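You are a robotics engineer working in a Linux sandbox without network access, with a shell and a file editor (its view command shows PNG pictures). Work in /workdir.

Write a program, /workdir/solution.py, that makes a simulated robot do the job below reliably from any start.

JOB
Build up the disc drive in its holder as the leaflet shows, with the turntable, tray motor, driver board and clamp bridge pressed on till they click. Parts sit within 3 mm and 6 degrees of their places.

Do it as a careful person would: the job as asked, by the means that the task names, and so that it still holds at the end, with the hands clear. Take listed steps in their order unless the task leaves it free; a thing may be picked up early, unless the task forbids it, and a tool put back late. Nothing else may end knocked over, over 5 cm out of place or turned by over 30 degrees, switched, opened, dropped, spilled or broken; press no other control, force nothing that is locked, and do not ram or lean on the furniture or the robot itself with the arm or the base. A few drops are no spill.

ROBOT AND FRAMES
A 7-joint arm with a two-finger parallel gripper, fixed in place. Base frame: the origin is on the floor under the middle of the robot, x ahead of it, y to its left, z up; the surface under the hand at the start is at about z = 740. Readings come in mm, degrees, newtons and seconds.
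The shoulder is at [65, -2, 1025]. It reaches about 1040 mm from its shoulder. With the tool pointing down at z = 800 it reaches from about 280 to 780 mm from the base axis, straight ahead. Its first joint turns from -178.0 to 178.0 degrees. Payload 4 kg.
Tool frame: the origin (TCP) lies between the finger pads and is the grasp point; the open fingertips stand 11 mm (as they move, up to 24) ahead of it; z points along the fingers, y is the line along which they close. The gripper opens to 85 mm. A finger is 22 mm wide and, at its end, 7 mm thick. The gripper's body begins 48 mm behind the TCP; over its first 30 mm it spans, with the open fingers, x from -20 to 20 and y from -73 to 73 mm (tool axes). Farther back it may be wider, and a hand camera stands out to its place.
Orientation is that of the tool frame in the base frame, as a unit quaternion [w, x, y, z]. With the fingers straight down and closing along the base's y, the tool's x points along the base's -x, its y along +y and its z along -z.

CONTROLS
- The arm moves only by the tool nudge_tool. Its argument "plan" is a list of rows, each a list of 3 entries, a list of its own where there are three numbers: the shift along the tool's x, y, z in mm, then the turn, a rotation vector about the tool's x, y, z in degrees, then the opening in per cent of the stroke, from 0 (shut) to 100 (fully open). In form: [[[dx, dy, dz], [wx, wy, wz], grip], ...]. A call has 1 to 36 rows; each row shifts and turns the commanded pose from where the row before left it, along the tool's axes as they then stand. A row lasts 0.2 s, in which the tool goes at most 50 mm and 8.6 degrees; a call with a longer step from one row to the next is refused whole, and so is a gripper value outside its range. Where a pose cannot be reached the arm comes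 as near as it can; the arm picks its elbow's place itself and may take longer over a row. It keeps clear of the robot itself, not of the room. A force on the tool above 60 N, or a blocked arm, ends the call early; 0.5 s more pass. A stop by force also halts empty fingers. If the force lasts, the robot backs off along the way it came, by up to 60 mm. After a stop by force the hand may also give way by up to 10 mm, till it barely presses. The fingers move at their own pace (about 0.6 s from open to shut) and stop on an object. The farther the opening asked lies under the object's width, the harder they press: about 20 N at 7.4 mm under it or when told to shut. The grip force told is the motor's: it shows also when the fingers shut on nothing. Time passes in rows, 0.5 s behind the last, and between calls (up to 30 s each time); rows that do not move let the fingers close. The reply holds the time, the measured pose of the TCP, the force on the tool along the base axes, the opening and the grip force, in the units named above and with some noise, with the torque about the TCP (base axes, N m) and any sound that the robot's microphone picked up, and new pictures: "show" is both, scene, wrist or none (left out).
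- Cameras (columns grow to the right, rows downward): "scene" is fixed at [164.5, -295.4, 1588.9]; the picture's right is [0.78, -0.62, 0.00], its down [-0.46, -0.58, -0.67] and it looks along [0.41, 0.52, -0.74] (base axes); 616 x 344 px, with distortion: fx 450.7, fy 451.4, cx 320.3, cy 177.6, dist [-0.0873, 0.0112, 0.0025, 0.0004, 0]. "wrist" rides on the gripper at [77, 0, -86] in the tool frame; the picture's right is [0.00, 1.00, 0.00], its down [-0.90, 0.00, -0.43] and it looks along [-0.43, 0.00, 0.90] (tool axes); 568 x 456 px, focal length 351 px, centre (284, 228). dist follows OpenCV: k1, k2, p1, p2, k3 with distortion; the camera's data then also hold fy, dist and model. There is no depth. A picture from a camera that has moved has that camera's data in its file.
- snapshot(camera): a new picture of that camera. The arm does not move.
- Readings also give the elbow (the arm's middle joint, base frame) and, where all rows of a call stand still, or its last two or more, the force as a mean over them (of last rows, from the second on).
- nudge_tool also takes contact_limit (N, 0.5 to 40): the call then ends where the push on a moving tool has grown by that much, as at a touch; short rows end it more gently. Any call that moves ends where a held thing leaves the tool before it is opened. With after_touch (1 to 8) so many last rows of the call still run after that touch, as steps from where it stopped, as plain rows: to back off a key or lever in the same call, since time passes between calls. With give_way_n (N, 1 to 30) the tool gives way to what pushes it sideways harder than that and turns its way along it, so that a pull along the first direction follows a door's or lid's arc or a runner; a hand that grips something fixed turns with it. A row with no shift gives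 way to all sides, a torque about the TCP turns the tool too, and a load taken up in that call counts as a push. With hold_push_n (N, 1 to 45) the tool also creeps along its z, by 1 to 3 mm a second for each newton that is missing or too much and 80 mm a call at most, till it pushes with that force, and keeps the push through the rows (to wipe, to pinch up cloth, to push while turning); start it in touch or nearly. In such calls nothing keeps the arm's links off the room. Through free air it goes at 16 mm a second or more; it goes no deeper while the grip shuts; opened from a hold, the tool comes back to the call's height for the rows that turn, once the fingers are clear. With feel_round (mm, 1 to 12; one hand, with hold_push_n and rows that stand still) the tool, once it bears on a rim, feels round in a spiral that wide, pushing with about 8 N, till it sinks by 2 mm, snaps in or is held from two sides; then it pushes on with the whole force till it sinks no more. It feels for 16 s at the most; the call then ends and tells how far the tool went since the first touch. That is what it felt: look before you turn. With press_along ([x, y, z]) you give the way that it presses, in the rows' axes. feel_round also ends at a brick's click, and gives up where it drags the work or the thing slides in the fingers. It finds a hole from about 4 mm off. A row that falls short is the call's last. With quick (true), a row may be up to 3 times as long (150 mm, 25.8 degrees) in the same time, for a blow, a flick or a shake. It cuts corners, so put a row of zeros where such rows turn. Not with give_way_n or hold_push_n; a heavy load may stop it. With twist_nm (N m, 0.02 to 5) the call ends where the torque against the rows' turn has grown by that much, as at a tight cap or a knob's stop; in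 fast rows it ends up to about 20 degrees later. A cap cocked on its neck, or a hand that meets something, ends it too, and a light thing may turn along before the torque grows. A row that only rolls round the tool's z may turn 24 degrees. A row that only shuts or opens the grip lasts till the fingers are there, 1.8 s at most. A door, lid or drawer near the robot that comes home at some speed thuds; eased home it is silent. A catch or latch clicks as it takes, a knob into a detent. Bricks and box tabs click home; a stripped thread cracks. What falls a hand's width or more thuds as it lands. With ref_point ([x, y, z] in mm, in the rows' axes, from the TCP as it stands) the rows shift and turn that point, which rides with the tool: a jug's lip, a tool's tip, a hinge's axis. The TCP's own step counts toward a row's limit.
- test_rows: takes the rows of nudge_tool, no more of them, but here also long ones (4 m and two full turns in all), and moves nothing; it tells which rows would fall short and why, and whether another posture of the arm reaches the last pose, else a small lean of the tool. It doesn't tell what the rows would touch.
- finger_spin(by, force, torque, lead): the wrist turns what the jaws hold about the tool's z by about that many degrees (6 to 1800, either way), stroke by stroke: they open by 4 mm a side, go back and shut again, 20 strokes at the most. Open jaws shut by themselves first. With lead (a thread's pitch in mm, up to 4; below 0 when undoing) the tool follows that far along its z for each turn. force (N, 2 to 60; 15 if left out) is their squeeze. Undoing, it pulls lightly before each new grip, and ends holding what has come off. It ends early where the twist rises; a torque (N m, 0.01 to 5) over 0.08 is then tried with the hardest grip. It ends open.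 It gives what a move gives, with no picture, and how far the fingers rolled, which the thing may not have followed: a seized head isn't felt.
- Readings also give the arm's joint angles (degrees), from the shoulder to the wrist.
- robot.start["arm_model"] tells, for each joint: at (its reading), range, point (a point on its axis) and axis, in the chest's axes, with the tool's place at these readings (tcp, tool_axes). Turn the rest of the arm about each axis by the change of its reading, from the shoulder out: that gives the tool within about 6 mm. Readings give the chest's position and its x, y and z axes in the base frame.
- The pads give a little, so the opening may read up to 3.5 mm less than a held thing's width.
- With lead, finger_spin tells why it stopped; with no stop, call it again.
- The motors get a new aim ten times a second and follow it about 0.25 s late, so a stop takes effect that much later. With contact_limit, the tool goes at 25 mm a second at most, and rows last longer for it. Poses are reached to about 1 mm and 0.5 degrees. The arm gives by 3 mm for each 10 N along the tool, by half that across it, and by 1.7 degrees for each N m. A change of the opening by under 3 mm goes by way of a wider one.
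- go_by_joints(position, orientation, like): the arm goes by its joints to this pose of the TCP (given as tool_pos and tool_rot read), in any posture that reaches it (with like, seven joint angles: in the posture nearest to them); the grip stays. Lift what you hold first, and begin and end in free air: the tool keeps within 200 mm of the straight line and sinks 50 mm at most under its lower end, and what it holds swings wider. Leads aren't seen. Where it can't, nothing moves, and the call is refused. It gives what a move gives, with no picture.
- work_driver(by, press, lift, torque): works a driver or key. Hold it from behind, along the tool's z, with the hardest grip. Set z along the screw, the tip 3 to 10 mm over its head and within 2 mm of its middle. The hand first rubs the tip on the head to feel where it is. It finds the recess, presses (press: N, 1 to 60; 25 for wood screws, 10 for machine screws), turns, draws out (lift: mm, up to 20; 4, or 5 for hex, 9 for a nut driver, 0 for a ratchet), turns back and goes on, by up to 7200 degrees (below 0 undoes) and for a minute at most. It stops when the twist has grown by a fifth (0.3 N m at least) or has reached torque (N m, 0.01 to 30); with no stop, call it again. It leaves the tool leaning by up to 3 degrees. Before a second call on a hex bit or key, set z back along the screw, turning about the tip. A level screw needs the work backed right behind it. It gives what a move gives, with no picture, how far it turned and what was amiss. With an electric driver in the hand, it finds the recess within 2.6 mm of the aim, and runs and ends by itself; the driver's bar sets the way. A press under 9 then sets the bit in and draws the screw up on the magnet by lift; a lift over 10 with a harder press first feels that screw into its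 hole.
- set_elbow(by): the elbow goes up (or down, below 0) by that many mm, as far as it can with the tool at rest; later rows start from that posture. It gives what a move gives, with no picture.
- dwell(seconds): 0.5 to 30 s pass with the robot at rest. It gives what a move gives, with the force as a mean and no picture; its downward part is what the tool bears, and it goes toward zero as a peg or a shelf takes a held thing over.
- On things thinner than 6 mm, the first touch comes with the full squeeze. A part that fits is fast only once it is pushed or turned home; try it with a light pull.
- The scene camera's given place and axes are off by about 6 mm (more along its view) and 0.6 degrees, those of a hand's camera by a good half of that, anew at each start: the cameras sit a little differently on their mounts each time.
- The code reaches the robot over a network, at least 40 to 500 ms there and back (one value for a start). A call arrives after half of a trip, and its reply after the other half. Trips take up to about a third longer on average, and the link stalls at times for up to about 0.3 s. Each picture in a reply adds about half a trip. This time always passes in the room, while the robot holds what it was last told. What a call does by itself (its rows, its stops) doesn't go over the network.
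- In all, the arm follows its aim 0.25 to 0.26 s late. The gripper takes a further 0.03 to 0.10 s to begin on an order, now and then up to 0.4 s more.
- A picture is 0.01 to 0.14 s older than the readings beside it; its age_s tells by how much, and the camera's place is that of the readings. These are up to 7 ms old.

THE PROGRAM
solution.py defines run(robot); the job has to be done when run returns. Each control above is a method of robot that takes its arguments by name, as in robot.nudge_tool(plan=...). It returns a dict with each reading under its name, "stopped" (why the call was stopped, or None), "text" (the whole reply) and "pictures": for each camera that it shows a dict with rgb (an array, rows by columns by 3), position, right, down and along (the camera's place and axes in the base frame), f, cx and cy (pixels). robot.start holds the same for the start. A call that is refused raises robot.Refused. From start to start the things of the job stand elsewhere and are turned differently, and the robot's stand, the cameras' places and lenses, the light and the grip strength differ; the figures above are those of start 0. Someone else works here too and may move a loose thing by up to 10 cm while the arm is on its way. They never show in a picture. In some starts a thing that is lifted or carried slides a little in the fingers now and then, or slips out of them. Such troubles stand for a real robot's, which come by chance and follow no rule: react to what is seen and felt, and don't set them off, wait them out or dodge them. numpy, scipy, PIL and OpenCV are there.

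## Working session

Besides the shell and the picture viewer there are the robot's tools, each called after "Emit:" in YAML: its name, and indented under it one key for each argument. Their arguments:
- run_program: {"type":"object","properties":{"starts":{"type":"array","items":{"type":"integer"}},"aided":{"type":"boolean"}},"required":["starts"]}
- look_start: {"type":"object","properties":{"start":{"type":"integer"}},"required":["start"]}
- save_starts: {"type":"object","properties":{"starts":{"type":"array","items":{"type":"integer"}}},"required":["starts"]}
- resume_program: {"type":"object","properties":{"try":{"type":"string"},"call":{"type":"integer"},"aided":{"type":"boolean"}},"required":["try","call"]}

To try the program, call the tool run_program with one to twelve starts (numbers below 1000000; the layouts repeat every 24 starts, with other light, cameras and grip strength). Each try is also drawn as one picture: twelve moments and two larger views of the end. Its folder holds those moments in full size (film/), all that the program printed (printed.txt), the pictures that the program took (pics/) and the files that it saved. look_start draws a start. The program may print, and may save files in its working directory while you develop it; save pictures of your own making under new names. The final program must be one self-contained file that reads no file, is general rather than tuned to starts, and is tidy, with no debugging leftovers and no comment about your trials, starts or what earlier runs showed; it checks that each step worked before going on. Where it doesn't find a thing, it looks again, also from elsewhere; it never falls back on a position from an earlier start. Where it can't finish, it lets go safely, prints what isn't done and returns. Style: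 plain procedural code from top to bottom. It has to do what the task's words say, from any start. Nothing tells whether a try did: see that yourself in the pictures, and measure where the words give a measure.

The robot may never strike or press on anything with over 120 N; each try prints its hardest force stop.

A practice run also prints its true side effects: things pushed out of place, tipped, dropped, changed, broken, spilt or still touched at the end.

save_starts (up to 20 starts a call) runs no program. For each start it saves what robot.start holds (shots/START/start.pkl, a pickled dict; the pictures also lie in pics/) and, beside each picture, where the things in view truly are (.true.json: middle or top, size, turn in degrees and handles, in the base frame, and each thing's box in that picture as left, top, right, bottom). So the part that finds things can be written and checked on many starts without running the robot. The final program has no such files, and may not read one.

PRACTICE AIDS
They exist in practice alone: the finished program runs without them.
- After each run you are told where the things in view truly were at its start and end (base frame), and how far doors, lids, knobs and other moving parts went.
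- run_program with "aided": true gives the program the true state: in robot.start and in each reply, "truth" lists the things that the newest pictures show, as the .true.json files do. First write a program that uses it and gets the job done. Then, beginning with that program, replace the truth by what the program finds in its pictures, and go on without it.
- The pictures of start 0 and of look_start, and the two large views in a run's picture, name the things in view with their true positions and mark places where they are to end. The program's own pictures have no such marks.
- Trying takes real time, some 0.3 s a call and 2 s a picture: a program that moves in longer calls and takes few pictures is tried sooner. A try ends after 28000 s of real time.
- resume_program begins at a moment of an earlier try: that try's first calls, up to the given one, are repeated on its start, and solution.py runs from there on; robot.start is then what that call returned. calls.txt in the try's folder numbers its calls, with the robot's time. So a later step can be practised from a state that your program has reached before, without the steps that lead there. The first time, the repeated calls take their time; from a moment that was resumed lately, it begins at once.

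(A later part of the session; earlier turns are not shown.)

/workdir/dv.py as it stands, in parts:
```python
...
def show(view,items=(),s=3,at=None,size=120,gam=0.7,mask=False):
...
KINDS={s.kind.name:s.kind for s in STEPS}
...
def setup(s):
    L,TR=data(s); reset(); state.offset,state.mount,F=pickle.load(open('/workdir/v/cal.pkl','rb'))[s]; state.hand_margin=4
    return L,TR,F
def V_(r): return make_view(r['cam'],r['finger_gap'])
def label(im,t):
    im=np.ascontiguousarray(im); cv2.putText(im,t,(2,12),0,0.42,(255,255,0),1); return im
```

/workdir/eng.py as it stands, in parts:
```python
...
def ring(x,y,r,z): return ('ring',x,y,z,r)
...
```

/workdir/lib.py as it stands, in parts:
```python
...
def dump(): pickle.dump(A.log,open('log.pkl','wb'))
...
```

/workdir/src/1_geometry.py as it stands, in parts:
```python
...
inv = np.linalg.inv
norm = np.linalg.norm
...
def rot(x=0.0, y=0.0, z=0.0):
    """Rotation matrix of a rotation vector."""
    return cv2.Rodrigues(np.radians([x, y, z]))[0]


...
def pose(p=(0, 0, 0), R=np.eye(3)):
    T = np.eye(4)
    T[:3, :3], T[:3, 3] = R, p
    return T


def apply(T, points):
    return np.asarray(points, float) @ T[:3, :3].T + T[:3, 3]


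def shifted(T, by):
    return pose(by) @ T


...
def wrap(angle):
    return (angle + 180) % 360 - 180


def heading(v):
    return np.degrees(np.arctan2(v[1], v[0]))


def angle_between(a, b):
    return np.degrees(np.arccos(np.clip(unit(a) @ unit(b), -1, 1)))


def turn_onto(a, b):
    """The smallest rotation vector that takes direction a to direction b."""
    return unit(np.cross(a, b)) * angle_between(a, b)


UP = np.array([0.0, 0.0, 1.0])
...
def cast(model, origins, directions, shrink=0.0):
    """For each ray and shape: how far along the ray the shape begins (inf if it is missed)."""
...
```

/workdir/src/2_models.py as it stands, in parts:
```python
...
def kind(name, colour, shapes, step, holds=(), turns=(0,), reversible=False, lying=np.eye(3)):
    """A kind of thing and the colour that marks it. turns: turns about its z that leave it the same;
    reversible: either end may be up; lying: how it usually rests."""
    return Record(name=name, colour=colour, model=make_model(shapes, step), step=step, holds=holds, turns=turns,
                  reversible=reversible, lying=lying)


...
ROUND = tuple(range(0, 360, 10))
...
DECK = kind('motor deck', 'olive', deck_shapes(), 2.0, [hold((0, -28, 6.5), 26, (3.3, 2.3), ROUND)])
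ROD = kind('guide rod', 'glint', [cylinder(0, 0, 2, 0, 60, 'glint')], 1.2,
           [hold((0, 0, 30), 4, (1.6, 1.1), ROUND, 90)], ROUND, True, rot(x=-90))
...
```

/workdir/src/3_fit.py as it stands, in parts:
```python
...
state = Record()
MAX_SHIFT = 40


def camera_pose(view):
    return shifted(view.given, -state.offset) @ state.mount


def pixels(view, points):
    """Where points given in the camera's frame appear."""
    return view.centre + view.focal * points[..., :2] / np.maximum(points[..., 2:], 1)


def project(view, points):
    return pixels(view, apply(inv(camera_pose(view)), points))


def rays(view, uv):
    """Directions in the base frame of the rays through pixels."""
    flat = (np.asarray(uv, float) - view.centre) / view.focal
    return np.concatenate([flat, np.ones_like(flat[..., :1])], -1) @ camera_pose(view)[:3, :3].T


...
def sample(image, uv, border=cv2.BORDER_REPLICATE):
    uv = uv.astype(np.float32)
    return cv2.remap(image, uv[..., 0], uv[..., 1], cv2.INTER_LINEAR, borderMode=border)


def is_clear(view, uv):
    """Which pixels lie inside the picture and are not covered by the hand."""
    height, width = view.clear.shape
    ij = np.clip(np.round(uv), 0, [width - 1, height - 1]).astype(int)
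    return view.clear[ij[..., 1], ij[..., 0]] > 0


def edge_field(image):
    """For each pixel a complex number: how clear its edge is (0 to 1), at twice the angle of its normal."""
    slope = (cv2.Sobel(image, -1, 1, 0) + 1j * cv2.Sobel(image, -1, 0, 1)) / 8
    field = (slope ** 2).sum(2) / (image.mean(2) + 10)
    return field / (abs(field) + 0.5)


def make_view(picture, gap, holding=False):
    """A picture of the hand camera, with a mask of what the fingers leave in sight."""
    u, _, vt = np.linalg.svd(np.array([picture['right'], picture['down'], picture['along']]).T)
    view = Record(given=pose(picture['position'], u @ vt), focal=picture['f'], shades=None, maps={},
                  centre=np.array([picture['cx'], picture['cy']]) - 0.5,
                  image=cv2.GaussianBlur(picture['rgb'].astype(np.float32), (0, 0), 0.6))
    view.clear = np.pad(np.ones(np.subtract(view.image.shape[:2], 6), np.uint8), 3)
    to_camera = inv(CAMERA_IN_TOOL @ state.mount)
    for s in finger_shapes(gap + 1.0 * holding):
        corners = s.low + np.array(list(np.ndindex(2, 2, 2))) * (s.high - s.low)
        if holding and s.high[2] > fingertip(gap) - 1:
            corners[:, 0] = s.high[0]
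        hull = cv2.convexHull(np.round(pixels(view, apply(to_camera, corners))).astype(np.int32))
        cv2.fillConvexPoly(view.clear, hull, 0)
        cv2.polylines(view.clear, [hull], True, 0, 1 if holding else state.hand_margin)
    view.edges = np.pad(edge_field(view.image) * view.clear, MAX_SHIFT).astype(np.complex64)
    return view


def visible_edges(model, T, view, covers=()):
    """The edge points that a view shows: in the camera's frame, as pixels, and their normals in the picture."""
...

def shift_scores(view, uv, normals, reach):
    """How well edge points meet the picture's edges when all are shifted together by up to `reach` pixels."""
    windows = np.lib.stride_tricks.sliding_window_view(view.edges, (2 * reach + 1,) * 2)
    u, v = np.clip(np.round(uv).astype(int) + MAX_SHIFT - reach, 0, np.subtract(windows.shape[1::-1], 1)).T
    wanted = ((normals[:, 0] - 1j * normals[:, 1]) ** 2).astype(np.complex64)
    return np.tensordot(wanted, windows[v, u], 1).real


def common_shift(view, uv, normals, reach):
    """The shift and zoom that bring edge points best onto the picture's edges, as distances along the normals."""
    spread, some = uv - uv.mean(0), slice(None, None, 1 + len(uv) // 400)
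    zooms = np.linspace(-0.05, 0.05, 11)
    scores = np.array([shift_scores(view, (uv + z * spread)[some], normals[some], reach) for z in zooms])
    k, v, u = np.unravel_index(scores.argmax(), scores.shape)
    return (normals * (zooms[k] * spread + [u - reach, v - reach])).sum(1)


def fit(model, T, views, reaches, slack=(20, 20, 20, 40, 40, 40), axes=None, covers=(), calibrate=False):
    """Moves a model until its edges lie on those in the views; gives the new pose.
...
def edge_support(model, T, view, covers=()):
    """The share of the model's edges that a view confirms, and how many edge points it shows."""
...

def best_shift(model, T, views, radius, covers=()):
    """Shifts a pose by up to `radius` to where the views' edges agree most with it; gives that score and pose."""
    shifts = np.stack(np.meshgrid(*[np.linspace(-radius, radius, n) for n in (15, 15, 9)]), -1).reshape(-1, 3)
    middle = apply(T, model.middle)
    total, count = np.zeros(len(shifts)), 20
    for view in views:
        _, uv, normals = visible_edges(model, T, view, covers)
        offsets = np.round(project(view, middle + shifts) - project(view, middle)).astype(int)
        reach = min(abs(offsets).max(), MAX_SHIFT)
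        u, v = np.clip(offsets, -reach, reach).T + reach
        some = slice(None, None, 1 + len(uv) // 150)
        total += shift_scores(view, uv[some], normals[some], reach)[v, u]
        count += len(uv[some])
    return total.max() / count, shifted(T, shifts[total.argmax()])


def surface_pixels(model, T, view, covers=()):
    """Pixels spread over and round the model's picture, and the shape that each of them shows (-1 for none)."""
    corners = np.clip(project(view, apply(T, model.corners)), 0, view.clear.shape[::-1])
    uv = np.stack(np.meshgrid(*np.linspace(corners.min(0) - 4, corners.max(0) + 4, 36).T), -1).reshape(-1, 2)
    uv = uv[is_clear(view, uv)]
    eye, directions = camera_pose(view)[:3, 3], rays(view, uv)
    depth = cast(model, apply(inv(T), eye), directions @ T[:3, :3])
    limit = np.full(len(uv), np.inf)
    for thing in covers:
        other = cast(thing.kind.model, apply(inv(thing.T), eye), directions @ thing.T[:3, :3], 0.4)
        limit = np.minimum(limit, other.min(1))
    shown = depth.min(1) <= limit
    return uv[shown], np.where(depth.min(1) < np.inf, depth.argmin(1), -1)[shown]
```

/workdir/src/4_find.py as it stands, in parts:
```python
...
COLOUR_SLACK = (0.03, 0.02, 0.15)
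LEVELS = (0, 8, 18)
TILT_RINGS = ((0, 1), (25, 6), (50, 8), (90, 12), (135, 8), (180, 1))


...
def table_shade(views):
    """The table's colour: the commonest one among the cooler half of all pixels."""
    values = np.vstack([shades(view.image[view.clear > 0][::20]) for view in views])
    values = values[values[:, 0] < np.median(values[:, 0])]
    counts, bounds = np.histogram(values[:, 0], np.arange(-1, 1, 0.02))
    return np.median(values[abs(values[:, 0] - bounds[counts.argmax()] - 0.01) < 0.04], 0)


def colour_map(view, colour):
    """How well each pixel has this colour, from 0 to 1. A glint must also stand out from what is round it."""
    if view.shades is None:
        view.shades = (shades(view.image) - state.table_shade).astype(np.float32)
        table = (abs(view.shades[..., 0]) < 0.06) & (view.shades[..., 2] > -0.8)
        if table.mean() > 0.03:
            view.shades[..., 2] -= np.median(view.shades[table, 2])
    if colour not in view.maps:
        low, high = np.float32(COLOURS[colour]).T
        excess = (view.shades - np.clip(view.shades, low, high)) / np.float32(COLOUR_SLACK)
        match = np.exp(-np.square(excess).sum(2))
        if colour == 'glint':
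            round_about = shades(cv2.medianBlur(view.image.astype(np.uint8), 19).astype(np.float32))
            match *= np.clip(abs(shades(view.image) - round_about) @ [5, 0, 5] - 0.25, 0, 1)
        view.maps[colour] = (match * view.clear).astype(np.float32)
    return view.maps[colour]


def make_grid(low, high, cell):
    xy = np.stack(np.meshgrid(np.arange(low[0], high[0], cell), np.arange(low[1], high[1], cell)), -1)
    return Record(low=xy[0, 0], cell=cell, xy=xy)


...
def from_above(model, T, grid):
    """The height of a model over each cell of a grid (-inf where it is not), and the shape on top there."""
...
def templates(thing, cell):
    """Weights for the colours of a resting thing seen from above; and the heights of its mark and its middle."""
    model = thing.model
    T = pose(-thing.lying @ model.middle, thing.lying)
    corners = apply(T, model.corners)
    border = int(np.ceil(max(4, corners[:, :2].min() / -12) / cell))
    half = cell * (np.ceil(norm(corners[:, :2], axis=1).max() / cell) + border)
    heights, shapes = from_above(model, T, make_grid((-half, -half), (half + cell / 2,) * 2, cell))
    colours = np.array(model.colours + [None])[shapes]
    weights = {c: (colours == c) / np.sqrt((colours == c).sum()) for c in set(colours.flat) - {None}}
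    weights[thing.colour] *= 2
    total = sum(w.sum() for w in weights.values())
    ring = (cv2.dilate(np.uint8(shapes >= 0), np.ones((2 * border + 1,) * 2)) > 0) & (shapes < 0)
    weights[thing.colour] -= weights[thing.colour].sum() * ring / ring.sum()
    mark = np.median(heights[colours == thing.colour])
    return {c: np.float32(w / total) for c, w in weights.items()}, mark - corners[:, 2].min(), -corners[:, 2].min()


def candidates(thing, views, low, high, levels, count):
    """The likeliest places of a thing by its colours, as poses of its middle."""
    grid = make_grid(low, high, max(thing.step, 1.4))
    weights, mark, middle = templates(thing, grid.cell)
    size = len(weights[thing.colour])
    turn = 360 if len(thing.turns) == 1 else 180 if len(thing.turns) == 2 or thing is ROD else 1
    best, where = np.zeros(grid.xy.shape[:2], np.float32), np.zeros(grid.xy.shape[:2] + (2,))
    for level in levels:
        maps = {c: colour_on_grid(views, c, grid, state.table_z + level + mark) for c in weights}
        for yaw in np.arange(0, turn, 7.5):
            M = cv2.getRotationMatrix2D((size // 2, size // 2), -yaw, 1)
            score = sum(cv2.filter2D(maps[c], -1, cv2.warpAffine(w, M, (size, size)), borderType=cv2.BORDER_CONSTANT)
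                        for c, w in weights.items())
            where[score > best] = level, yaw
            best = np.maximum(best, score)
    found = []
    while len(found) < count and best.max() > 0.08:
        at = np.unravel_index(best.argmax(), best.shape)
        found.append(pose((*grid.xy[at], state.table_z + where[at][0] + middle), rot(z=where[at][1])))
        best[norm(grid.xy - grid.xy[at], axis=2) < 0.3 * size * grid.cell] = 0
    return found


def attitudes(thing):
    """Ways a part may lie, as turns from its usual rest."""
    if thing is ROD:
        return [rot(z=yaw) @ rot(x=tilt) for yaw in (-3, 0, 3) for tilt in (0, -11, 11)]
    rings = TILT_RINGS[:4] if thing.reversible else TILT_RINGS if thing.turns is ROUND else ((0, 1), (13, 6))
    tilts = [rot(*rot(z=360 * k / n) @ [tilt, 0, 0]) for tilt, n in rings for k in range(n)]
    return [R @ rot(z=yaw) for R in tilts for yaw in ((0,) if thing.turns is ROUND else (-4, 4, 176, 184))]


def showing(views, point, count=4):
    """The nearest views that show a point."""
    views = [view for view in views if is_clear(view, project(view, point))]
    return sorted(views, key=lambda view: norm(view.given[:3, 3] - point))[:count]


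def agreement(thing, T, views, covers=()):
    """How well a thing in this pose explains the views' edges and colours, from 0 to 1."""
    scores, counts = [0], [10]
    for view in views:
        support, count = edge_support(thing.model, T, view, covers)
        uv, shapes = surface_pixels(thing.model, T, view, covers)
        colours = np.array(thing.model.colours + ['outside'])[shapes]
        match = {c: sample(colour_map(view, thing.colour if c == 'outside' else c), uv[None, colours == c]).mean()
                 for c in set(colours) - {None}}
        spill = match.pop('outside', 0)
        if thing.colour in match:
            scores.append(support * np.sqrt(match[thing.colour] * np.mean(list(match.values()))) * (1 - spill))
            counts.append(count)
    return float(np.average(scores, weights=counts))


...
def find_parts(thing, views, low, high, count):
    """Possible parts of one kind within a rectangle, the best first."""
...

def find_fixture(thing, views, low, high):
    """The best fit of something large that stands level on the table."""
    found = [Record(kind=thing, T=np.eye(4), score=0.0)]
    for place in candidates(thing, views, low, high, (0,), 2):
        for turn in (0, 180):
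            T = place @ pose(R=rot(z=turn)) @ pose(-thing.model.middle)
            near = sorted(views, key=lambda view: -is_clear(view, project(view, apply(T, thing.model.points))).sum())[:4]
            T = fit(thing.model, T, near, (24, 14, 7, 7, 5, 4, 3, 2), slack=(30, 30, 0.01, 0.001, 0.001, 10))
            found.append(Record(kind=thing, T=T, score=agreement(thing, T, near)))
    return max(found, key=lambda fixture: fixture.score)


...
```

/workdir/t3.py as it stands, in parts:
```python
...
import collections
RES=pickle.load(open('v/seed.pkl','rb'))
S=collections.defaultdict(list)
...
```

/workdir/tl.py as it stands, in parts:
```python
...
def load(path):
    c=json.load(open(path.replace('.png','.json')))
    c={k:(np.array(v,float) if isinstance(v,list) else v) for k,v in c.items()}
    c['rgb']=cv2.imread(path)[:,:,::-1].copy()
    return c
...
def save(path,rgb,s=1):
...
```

View /workdir/v/a.png

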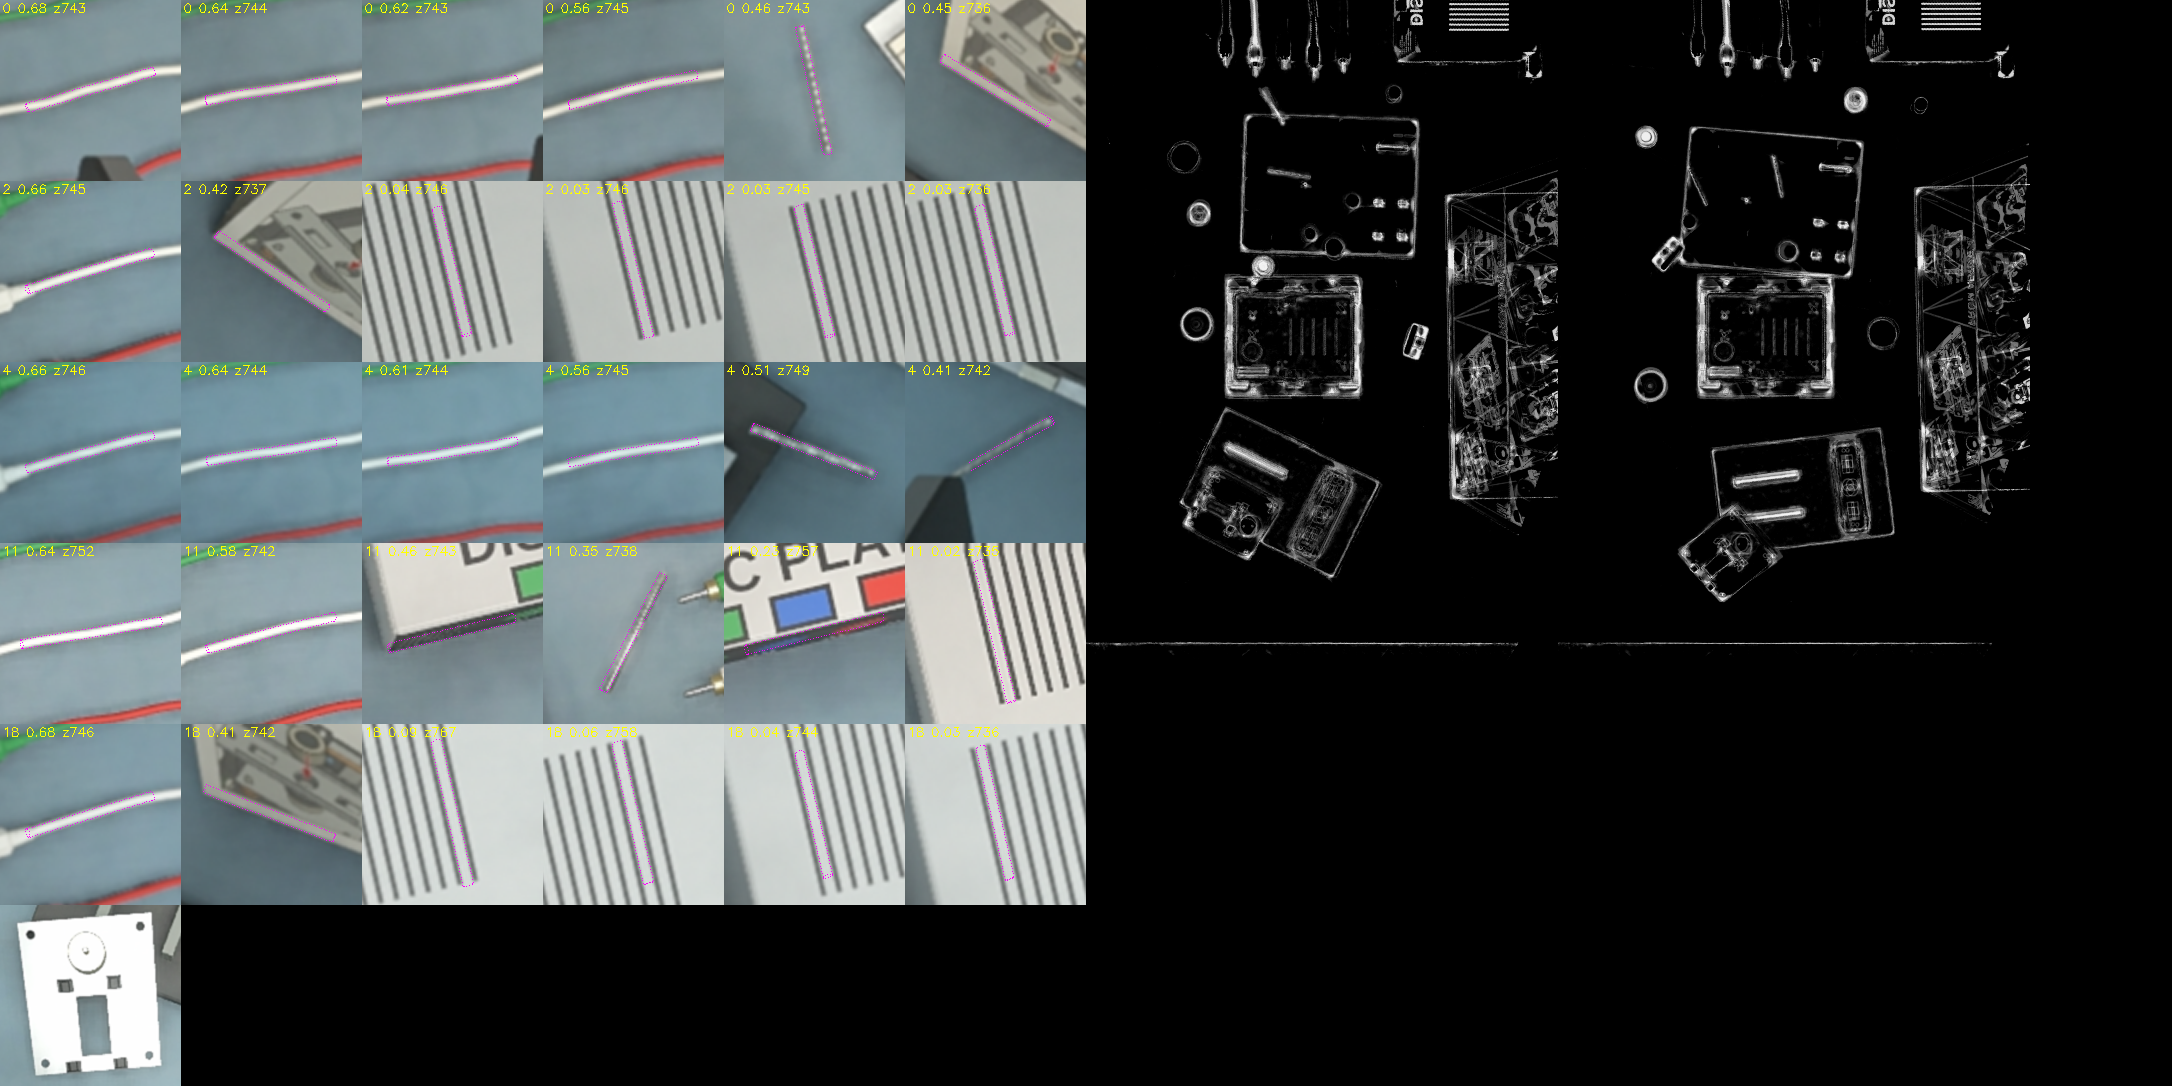

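```bash
cd /workdir; export OMP_NUM_THREADS=1 OPENBLAS_NUM_THREADS=1; python3 - <<'E'
s=open('src/4_find.py').read()
s=s.replace('''        view.maps[colour] = (match''','''        elif colour in ('metal', 'olive', 'white'):
            match[view.image.max(2) > 243] = 0.6
        view.maps[colour] = (match''')
s=s.replace('''    """How well each pixel has this colour, from 0 to 1. A glint must also stand out from what is round it."""''','''    """How well each pixel has this colour, from 0 to 1.

    A glint must also stand out from what is round it; glare may hide any of the light colours.
    """''')
s=s.replace('''    half = cell * (np.ceil(norm(corners[:, :2], axis=1).max() / cell) + border)
    heights, shapes = from_above(model, T, make_grid((-half, -half), (half + cell / 2,) * 2, cell))
''','''    half = cell * (np.ceil(norm(corners[:, :2], axis=1).max() / cell) + border + 7 * (thing is ROD))
    grid = make_grid((-half, -half), (half + cell / 2,) * 2, cell)
    heights, shapes = from_above(model, T, grid)
''')
s=s.replace('''    weights[thing.colour] -= weights[thing.colour].sum() * ring / ring.sum()
''','''    ring = ring / ring.sum()
    if thing is ROD:
        past_ends = (abs(grid.xy[..., 0]) < 2) & (abs(grid.xy[..., 1]) > 33)
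        ring += 0.7 * past_ends / past_ends.sum()
    weights[thing.colour] -= weights[thing.colour].sum() * ring
''')
s=s.replace("make_grid(low, high, max(thing.step, 1.4))","make_grid(low, high, 1.4 if thing is ROD else max(thing.step, 2.0))")
s=s.replace("np.arange(0, turn, 7.5)","np.arange(0, turn, 6 if thing is ROD else 10)")
s=s.replace("best.max() > 0.08","best.max() > 0.04")
s=s.replace("< 0.3 * size * grid.cell] = 0","< np.clip(0.3 * size * grid.cell, 12, 20 if thing.holds else 60)] = 0")
s=s.replace('''        if thing.colour in match:
''','''        if thing is ROD:
            spill = max(spill, sample(colour_map(view, 'glint'), project(view, apply(T, PAST_ROD_ENDS))).mean(1).max())
        if thing.colour in match:
''')
s=s.replace("LEVELS = (0, 8, 18)\n","LEVELS = (0, 8, 18)\nPAST_ROD_ENDS = np.array([np.arange(-14, -3), np.arange(64, 75)])[..., None] * UP\n")
open('src/4_find.py','w').write(s)
E
cat >> dv.py <<'E'
def perr(K,A,B):
    d=norm(apply(A,K.model.middle)-apply(B,K.model.middle))
    a=angle_between(A[:3,2],B[:3,2]); a=min(a,180-a) if K.reversible else a
    if K.turns is not ROUND: b=abs(wrap(heading(A[:3,0])-heading(B[:3,0]))); a=max(a,min(b,180-b) if len(K.turns)==2 else b)
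    return d,a
E
cat > t4.py <<'E'
from dv import *
RES=pickle.load(open('v/seed.pkl','rb'))
for s in map(int,sys.argv[1:]):
    L,TR,F=setup(s); state.table_z=F[2,3]-8
    V=[V_(r) for r in L[1:13]]; state.table_shade=table_shade(V); t=time.time()
    def rep(K,P,tr):
        w=[]
        for p in P:
            d,a=min(perr(K,p.T,T) for T in tr)
            w.append(('%.2f*'%p.score+('' if d<2 and a<6 else '(%.0fmm,%.0f)'%(d,a))) if d<15 else '%.2f'%p.score)
        return ' '.join(w)
    print(s,'survey rods',rep(ROD,find_parts(ROD,V,(280,-320),(940,660),8),[r[2] for r in RES[s] if r[1]==ROD.name]),'deck',rep(DECK,find_parts(DECK,V,(280,-320),(940,660),2),[r[2] for r in RES[s] if r[1]==DECK.name]))
    o=[]
    for i,n,T,*_ in RES[s]:
        K=KINDS[n];c=apply(T,K.model.middle)
        P=find_parts(K,[V_(L[i]),V_(L[i+1])],c[:2]-130,c[:2]+130,4)
        o.append(n[:3]+n[-3:]+' '+rep(K,P[:2],[r[2] for r in RES[s] if r[1]==n]))
    print('   ',' | '.join(sorted(o)),'%.0fs'%(time.time()-t))
E
(python3 t4.py 0 1 2 4 5 8 > v/o1.txt 2>&1 &  python3 t4.py 9 11 12 13 15 16 18 > v/o2.txt 2>&1; wait); cat v/o1.txt v/o2.txt
```

```text
0 survey rods 0.44* 0.37 0.36 0.32 0.26 0.18 0.17 0.13 deck 0.47*(5mm,5) 0.13
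    bluper 0.61* 0.58*(3mm,6) | bluper 0.62* 0.61* | cladge 0.44*(1mm,10) 0.25 | disper 0.54* 0.15 | douear 0.69* 0.23 | driard 0.41*(3mm,11) 0.14*(11mm,179) | guirod 0.25*(8mm,1) 0.10 | guirod 0.44* 0.13*(13mm,7) | larear 0.70* 0.13 | lasled 0.47* 0.15 | moteck 0.32* 0.15 | oraper 0.60* 0.25 | oraper 0.61* 0.22 | trator 0.33* 0.06 | turble 0.66* 0.14 33s
1 survey rods 0.46 0.42* 0.36 0.29 0.24 0.23 0.13 0.05 deck 0.61* 0.15
    bluper 0.63* 0.63*(2mm,22) | bluper 0.65*(13mm,27) 0.59* | cladge 0.36*(1mm,13) 0.21 | disper 0.61* 0.03 | douear 0.64* 0.17*(14mm,46) | driard 0.40*(3mm,10) 0.13*(9mm,12) | guirod 0.21*(8mm,1) 0.12 | guirod 0.34 0.32* | larear 0.72* 0.16 | lasled 0.50*(1mm,9) 0.00 | moteck 0.40*(5mm,9) 0.15 | oraper 0.56* 0.20 | oraper 0.60* 0.24 | trator 0.44* 0.12*(8mm,140) | turble 0.59* 0.16 32s
2 survey rods 0.50 0.36*(1mm,21) 0.16 0.14 0.04 0.03 0.03 0.03 deck 0.56* 0.15
    bluper 0.57* 0.25 | bluper 0.62* 0.28 | cladge 0.76* 0.35 | disper 0.56* 0.17 | douear 0.65* 0.20*(13mm,49) | driard 0.44* 0.16*(5mm,179) | guirod 0.25*(5mm,9) 0.22*(5mm,23) | guirod 0.38*(7mm,24) 0.09 | larear 0.73* 0.14 | lasled 0.59*(1mm,10) 0.00 | moteck 0.38*(2mm,6) 0.14 | oraper 0.52* 0.01 | oraper 0.57* 0.21 | trator 0.46* 0.18*(10mm,137) | turble 0.57* 0.15 32s
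4 survey rods 0.52*(2mm,3) 0.48 0.41* 0.36 0.35 0.24 0.14 0.07 deck 0.68* 0.06
    bluper 0.59* 0.23 | bluper 0.61* 0.23 | cladge 0.43*(6mm,10) 0.25 | disper 0.57* 0.03 | douear 0.68* 0.22*(12mm,44) | driard 0.41*(3mm,11) 0.13*(9mm,175) | guirod 0.42*(2mm,7) 0.23 | guirod 0.46* 0.42 | larear 0.75* 0.16 | lasled 0.43*(1mm,9) 0.00 | moteck 0.29*(2mm,6) 0.09 | oraper 0.47*(2mm,20) 0.20 | oraper 0.57* 0.21 | trator 0.45* 0.02 | turble 0.65* 0.14 37s
5 survey rods 0.42* 0.41*(2mm,1) 0.36 0.23*(15mm,17) 0.21 0.09 0.06 0.00 deck 0.65* 0.18
    bluper 0.61* 0.58* | bluper 0.66* 0.17*(10mm,26) | cladge 0.53* 0.28 | disper 0.53* 0.08 | douear 0.64* 0.18*(13mm,50) | driard 0.49* 0.00 | guirod 0.30*(3mm,1) 0.16 | guirod 0.38*(5mm,1) 0.22 | larear 0.70* 0.11 | lasled 0.47* 0.10 | moteck 0.48*(2mm,3) 0.13 | oraper 0.61* 0.20 | oraper 0.63* | trator 0.33*(2mm,8) 0.01 | turble 0.68* 0.14 39s
8 survey rods 0.45* 0.43 0.41*(2mm,2) 0.16 0.15 0.14 0.04 0.03 deck 0.73* 0.17
    bluper 0.62* 0.24 | bluper 0.66* 0.28*(9mm,17) | cladge 0.78* 0.32 | disper 0.43* 0.04 | douear 0.64* 0.20*(14mm,47) | driard 0.41* 0.00 | guirod 0.43 0.40* | guirod 0.44*(7mm,1) 0.26 | larear 0.68* 0.19*(15mm,90) | lasled 0.41* 0.00 | moteck 0.33*(12mm,3) 0.10 | oraper 0.39* 0.08 | oraper 0.63* | trator 0.40* 0.31*(6mm,5) | turble 0.63* 0.16 30s
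9 survey rods 0.37* 0.36*(3mm,4) 0.30 0.08 0.04 0.04 0.03 0.00 deck 0.73* 0.14
    bluper 0.65* 0.31*(7mm,44) | bluper 0.68* 0.57* | cladge 0.42* 0.26 | disper 0.61* 0.19 | douear 0.65* 0.16*(13mm,46) | driard 0.45* 0.17 | guirod 0.34* 0.15 | guirod 0.45* 0.25 | larear 0.67* 0.19*(15mm,91) | lasled 0.42* 0.10 | moteck 0.46*(3mm,4) 0.13 | oraper 0.60* 0.22 | oraper 0.61* 0.24 | trator 0.34*(8mm,177) 0.15*(13mm,139) | turble 0.65* 0.09 33s
11 survey rods 0.47 0.35*(6mm,2) 0.20 0.12 0.06 0.02 0.02 0.00 deck 0.73* 0.16
    bluper 0.69*(1mm,16) 0.62 | bluper 0.70* 0.66*(7mm,9) | cladge 0.66* 0.34 | disper 0.44* 0.11 | douear 0.63* 0.21*(12mm,48) | driard 0.43* 0.24*(7mm,12) | guirod 0.34* 0.16 | guirod 0.37*(6mm,2) 0.18 | larear 0.63* 0.14 | lasled 0.58* 0.26*(15mm,180) | moteck 0.41*(8mm,2) 0.16 | oraper 0.52* 0.22 | oraper 0.66* 0.23 | trator 0.40*(8mm,177) 0.08 | turble 0.65* 0.10 32s
12 survey rods 0.47* 0.46 0.43*(5mm,4) 0.35 0.16 0.08 0.03 0.03 deck 0.57* 0.17
    bluper 0.63* 0.26 | bluper 0.64* 0.23 | cladge 0.69* 0.27 | disper 0.59* 0.06 | douear 0.60* 0.23*(12mm,45) | driard 0.47*(4mm,13) 0.18*(8mm,11) | guirod 0.41 0.40*(2mm,10) | guirod 0.49* 0.37 | larear 0.71* 0.14 | lasled 0.33* 0.00 | moteck 0.38*(7mm,7) 0.14 | oraper 0.57* 0.21 | oraper 0.60* 0.21 | trator 0.42* 0.14 | turble 0.66* 0.04 32s
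13 survey rods 0.47*(5mm,8) 0.31 0.31*(4mm,10) 0.20 0.16 0.16 0.15 0.00 deck 0.73* 0.07
    bluper 0.30*(5mm,65) 0.20 | bluper 0.65* 0.09 | cladge 0.48*(7mm,12) 0.29 | disper 0.60* 0.08 | douear 0.66* 0.20*(12mm,49) | driard 0.46* 0.00 | guirod 0.46*(3mm,13) 0.15 | guirod 0.55 0.34*(3mm,2) | larear 0.68* 0.23 | lasled 0.38* 0.00 | moteck 0.35*(7mm,9) 0.12 | oraper 0.56* 0.22 | oraper 0.58* 0.17 | trator 0.44* 0.21*(9mm,141) | turble 0.61* 0.14*(7mm,134) 38s
15 survey rods 0.53* 0.36* 0.26 0.23 0.15 0.14 0.12 0.02 deck 0.53* 0.00
    bluper 0.66* 0.21 | bluper 0.72* 0.20 | cladge 0.81* 0.34 | disper 0.39* 0.02 | douear 0.63* 0.19*(11mm,47) | driard 0.38*(4mm,12) 0.24 | guirod 0.28*(4mm,9) 0.10 | guirod 0.64* 0.24 | larear 0.69* 0.09 | lasled 0.33* 0.00 | moteck 0.26*(4mm,3) 0.13 | oraper 0.61* 0.18 | oraper 0.65* 0.28*(11mm,25) | trator 0.34*(8mm,178) 0.13 | turble 0.68* 0.18 38s
16 survey rods 0.50 0.44* 0.35 0.21 0.19 0.18 0.17 0.09 deck 0.74* 0.21
    bluper 0.66* 0.24 | bluper 0.66* 0.26 | cladge 0.46* 0.28 | disper 0.53* 0.13 | douear 0.66* 0.19*(13mm,49) | driard 0.38* 0.14*(10mm,180) | guirod 0.26 0.19 | guirod 0.40*(7mm,8) 0.27 | larear 0.54* 0.12 | lasled 0.58* 0.00 | moteck 0.32*(6mm,10) 0.15 | oraper 0.33* 0.22 | oraper 0.67* 0.19 | trator 0.34*(7mm,176) 0.07 | turble 0.70* 0.21 31s
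18 survey rods 0.44 0.41 0.29 0.29 0.16 0.08 0.04 0.03 deck 0.70* 0.09
    bluper 0.62* 0.22 | bluper 0.63* 0.23 | cladge 0.78* 0.31 | disper 0.58* 0.12 | douear 0.69* 0.10 | driard 0.44* 0.21*(7mm,12) | guirod 0.19* 0.14 | guirod 0.28*(8mm,10) 0.23*(4mm,16) | larear 0.59* 0.13 | lasled 0.46* 0.10 | moteck 0.26*(4mm,9) 0.11 | oraper 0.60* 0.09 | oraper 0.60* 0.22 | trator 0.48* 0.20*(10mm,140) | turble 0.65* 0.08 29s
```

```bash
cd /workdir; export OMP_NUM_THREADS=1 OPENBLAS_NUM_THREADS=1; python3 - <<'E'
s=open('src/3_fit.py').read()
a=s.index('def best_shift'); b=s.index('def surface_pixels')
s=s[:a]+s[b:]
a=s.index('def shift_scores'); b=s.index('def common_shift')
s=s[:a]+'''def shifted_sums(image, uv, weights, reach):
    """Weighted sums of an image's pixels, for every common shift of up to `reach` pixels."""
    windows = np.lib.stride_tricks.sliding_window_view(np.pad(image, reach), (2 * reach + 1,) * 2)
    u, v = np.clip(np.round(uv).astype(int), 0, np.subtract(image.shape[::-1], 1)).T
    return np.tensordot(weights.astype(image.dtype), windows[v, u], 1).real


def shift_scores(view, uv, normals, reach, most=150):
    """How well edge points meet the picture's edges, on average, for every common shift."""
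    some = slice(None, None, 1 + len(uv) // most)
    wanted = (normals[some, 0] - 1j * normals[some, 1]) ** 2
    return shifted_sums(view.edges, uv[some], wanted / (len(wanted) + 5), reach)


'''+s[b:]
s=s.replace('''    spread, some = uv - uv.mean(0), slice(None, None, 1 + len(uv) // 400)
    zooms = np.linspace(-0.05, 0.05, 11)
    scores = np.array([shift_scores(view, (uv + z * spread)[some], normals[some], reach) for z in zooms])''','''    spread, zooms = uv - uv.mean(0), np.linspace(-0.05, 0.05, 11)
    scores = np.array([shift_scores(view, uv + z * spread, normals, reach, 400) for z in zooms])''')
s=s.replace("np.pad(edge_field(view.image) * view.clear, MAX_SHIFT).astype(np.complex64)","(edge_field(view.image) * view.clear).astype(np.complex64)").replace("MAX_SHIFT = 40\n","")
a=s.index('def surface_pixels')
s=s[:a]+'''def shapes_at(model, T, view, uv, covers=()):
    """The pixels that nothing else covers, and the model's shape that each of them shows (-1 for none)."""
    uv = uv[is_clear(view, uv)]
    eye, directions = camera_pose(view)[:3, 3], rays(view, uv)
    depth = cast(model, apply(inv(T), eye), directions @ T[:3, :3])
    nearest, shown = depth.min(1), np.full(len(uv), True)
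    for thing in covers:
        other = cast(thing.kind.model, apply(inv(thing.T), eye), directions @ thing.T[:3, :3], 0.4).min(1)
        shown &= (nearest <= other) | (nearest == np.inf)
    return uv[shown], np.where(nearest < np.inf, depth.argmin(1), -1)[shown]


'''
open('src/3_fit.py','w').write(s)

s=open('src/4_find.py').read()
a=s.index('def agreement'); b=s.index('def find_fixture')
s=s[:a]+'''def colour_samples(thing, T, view, covers=()):
    """Pixels by the colour that they should have; under None, those round the thing."""
    corners = project(view, apply(T, thing.model.corners))
    middle, size, turn = cv2.minAreaRect(np.float32(np.clip(corners, -200, 800)))
    spread = np.mgrid[-0.5:0.5:26j, -0.5:0.5:26j].reshape(2, -1).T * np.add(size, 8)
    uv, shapes = shapes_at(thing.model, T, view, middle + spread @ rot(z=turn)[:2, :2].T, covers)
    colours = np.array([c or 'any' for c in thing.model.colours] + [None])[shapes]
    return {c: uv[colours == c] for c in set(colours) - {'any'}}


def agreement(thing, T, views, covers=()):
    """How well a thing in this pose explains the views' edges and colours, from 0 to 1."""
    scores, counts = [0], [10]
    for view in views:
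        match = {c: sample(colour_map(view, c or thing.colour), uv[None]).mean()
                 for c, uv in colour_samples(thing, T, view, covers).items()}
        spill = match.pop(None, 0)
        if thing is ROD:
            spill = max(spill, sample(colour_map(view, 'glint'), project(view, apply(T, PAST_ROD_ENDS))).mean(1).max())
        if thing.colour in match:
            support, count = edge_support(thing.model, T, view, covers)
            colour = np.sqrt(match[thing.colour] * np.mean(list(match.values()))) * (1 - spill)
            scores.append(support * colour)
            counts.append(count)
    return float(np.average(scores, weights=counts))


def best_shift(thing, T, views, radius, covers=()):
    """Shifts a pose by up to `radius` (along x, y, z) to where edges and colours agree most; gives score and pose."""
    shifts = np.mgrid[-1:1:15j, -1:1:15j, -1:1:9j].reshape(3, -1).T * radius
    middle = apply(T, thing.model.middle)
    total = -1e-4 * np.square(shifts).sum(1)
    for view in views:
        offsets = np.round(project(view, middle + shifts) - project(view, middle)).astype(int)
        reach = min(abs(offsets).max(), 40)
        scores = shift_scores(view, *visible_edges(thing.model, T, view, covers)[1:], reach)
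        samples = colour_samples(thing, T, view, covers)
        groups = [(c or thing.colour, uv[::1 + len(uv) // 120], 0.4 if c == thing.colour else 0.15 if c else -0.4)
                  for c, uv in samples.items()]
        if thing is ROD:
            groups.append(('glint', project(view, apply(T, PAST_ROD_ENDS)).reshape(-1, 2), -0.3))
        for colour, uv, weight in groups:
            scores += shifted_sums(colour_map(view, colour), uv, np.full(len(uv), weight / len(uv)), reach)
        total += scores[tuple(np.clip(offsets, -reach, reach).T[::-1] + reach)]
    return total.max(), shifted(T, shifts[total.argmax()])


def best_of(thing, guesses, views, radius, count, covers=()):
    """Fits the most promising guesses to the edges and gives the best part."""
    parts = []
    ranked = sorted((best_shift(thing, T, views, radius, covers) for T in guesses), key=lambda pair: -pair[0])
    for _, T in ranked[:count]:
        reaches = (8, 6, 4, 3, 2, 2, 1.5) if thing.step >= 2 else (4, 3, 2, 2, 1.5)
        T = fit(thing.model, T, views, reaches, slack=(3, 3, 3, 15, 15, 15), covers=covers)
        parts.append(Record(kind=thing, T=T, score=agreement(thing, T, views, covers)))
    return max(parts, key=lambda part: part.score)


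def turned(thing, T, R):
    """A pose turned by R (base axes) about the thing's middle."""
    middle = apply(T, thing.model.middle)
    return pose(middle, R) @ shifted(T, -middle)


def polish(part, views, covers=()):
    """Tries poses round a part's until none explains the views better."""
    thing = part.kind
    angle = 150 / norm(np.ptp(thing.model.corners, axis=0)) + 4
    for _ in range(4):
        turns = [rot(*a * axis) for a in (angle, -angle) for axis in np.eye(3)]
        turns += [np.eye(3), rot(*turn_onto((part.T[:3, :3] @ thing.lying.T)[:, 2], UP))]
        if thing.turns is ROUND and not thing.reversible:
            turns.append(rot(*180 * part.T[:3, 0]))
        other = best_of(thing, [turned(thing, part.T, R) for R in turns], views, (4, 4, 5), 6, covers)
        if other.score < part.score + 0.005:
            break
        part = other
    return part


def find_parts(thing, views, low, high, count, covers=()):
    """Possible parts of one kind within a rectangle, the best first."""
    found = []
    for place in candidates(thing, views, low, high, LEVELS, count):
        guesses = [place @ pose(R=R @ thing.lying) @ pose(-thing.model.middle) for R in attitudes(thing)]
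        found.append(best_of(thing, guesses, showing(views, place[:3, 3]), (7, 7, 7), 3, covers))
    return sorted(found, key=lambda part: -part.score)


'''+s[b:]
s=s.replace("(0,) if thing.turns is ROUND else (-4, 4, 176, 184)","(0,) if thing.turns is ROUND else (0, 180)")
open('src/4_find.py','w').write(s)
E
cat > t4.py <<'E'
from dv import *
RES=pickle.load(open('v/seed.pkl','rb'));OUT={}
for s in map(int,sys.argv[1:]):
    L,TR,F=setup(s); state.table_z=F[2,3]-8
    V=[V_(r) for r in L[1:13]]; state.table_shade=table_shade(V); t=time.time()
    o=[]
    for i,n,T,*_ in RES[s]:
        K=KINDS[n];c=apply(T,K.model.middle);W=[V_(L[i]),V_(L[i+1])]
        P=find_parts(K,W,c[:2]-130,c[:2]+130,3)
        tr=[r[2] for r in RES[s] if r[1]==n]
        false=max([p.score for p in P if min(perr(K,p.T,T)[0] for T in tr)>15]+[0])
        P=[p for p in P if perr(K,p.T,T)[0]<15]
        if not P: o.append(n+' MISSED');continue
        p=polish(P[0],W);d,a=perr(K,p.T,T);OUT[s,i]=(n,p.T,p.score,false)
        if d>1.5 or a>5 or false>0.75*p.score: o.append('%s[%d] %.2f (ref %.2f, %.1fmm,%.0f) false %.2f'%(n,i,p.score,agreement(K,T,W),d,a,false))
    print(s,' | '.join(sorted(o)),'%.0fs'%(time.time()-t),flush=True)
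pickle.dump(OUT,open('v/out%s.pkl'%sys.argv[1],'wb'))
E
(python3 t4.py 0 1 2 4 5 8 > v/o1.txt 2>&1 &  python3 t4.py 9 11 12 13 15 16 18 > v/o2.txt 2>&1; wait); cat v/o1.txt v/o2.txt
```

```text
0 guide rod[45] 0.24 (ref 0.16, 7.5mm,1) false 0.18 32s
1 blue damper[21] 0.63 (ref 0.63, 0.0mm,0) false 0.56 | guide rod[19] 0.21 (ref 0.12, 8.2mm,2) false 0.18 | guide rod[27] 0.29 (ref 0.31, 1.3mm,2) false 0.29 | laser sled[33] 0.51 (ref 0.50, 1.0mm,8) false 0.00 34s
2 guide rod[23] 0.24 (ref 0.21, 5.6mm,4) false 0.00 | guide rod[25] 0.37 (ref 0.06, 5.6mm,26) false 0.33 | laser sled[43] 0.61 (ref 0.57, 1.4mm,9) false 0.00 | tray motor[19] 0.48 (ref 0.46, 0.8mm,6) false 0.11 35s
4 guide rod[43] 0.40 (ref 0.39, 0.1mm,0) false 0.41 | orange damper[19] 0.46 (ref 0.38, 2.2mm,20) false 0.21 | tray motor[35] 0.45 (ref 0.47, 8.0mm,174) false 0.04 37s
5 guide rod[29] 0.40 (ref 0.12, 6.9mm,6) false 0.19 | laser sled[27] 0.43 (ref 0.43, 1.6mm,6) false 0.10 62s
8 guide rod[23] 0.40 (ref 0.31, 6.7mm,2) false 0.25 | guide rod[43] 0.35 (ref 0.31, 1.4mm,4) false 0.35 62s
9 guide rod[27] 0.31 (ref 0.30, 5.8mm,11) false 0.13 | laser sled[31] 0.39 (ref 0.42, 1.1mm,9) false 0.08 | tray motor[35] 0.34 (ref 0.33, 8.4mm,176) false 0.00 34s
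11 blue damper[41] 0.65 (ref 0.64, 0.1mm,1) false 0.67 | guide rod[25] 0.46 (ref 0.39, 2.7mm,3) false 0.17 | tray motor[23] 0.40 (ref 0.37, 7.9mm,177) false 0.08 35s
12 guide rod[31] 0.49 (ref 0.44, 2.8mm,1) false 0.40 | guide rod[35] 0.36 (ref 0.31, 2.6mm,0) false 0.37 | laser sled[21] 0.36 (ref 0.26, 0.9mm,9) false 0.00 | tray motor[19] 0.43 (ref 0.42, 0.8mm,6) false 0.14 39s
13 blue damper[35] 0.41 (ref 0.51, 1.7mm,71) false 0.19 | guide rod[23] 0.47 (ref 0.40, 2.8mm,15) false 0.15 | guide rod[29] 0.35 (ref 0.35, 1.7mm,0) false 0.44 44s
15 tray motor[37] 0.35 (ref 0.31, 8.2mm,178) false 0.13 63s
16 guide rod MISSED | guide rod[21] 0.36 (ref 0.36, 5.6mm,7) false 0.24 | orange damper MISSED | tray motor[27] 0.36 (ref 0.33, 7.8mm,175) false 0.07 62s
18 guide rod[21] 0.22 (ref 0.14, 4.1mm,16) false 0.18 | guide rod[23] 0.20 (ref 0.18, 1.4mm,6) false 0.13 | tray motor[19] 0.48 (ref 0.44, 1.6mm,3) false 0.00 55s
```

```bash
cd /workdir; export OMP_NUM_THREADS=1 OPENBLAS_NUM_THREADS=1; cat > t5.py <<'E'
from dv import *
RES=pickle.load(open('v/seed.pkl','rb'));OUT={**pickle.load(open('v/out0.pkl','rb')),**pickle.load(open('v/out9.pkl','rb'))}
ims=[]
for s,i in [(4,35),(9,35),(15,37),(13,35),(4,19),(1,33),(12,21),(0,45),(1,19),(18,21),(1,21),(11,41)]:
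    L,TR,F=setup(s);n,T,sc,_=OUT[s,i];K=KINDS[n];c=apply(T,K.model.middle)
    for j in(0,1): ims.append(label(show(V_(L[i+j]),[(K.model,T)],s=300/(70 if 'damper' in n or 'motor' in n else 130),at=c,size=70 if 'damper' in n or 'motor' in n else 130,gam=0.8),'%d %d %.2f t%.0f/%d'%(s,i,sc,angle_between(T[:3,2],UP),L[i]['tag']['tilt'])))
save('v/a.png',grid(ims,6))
E
python3 t5.py
```

```text
(no output)
```

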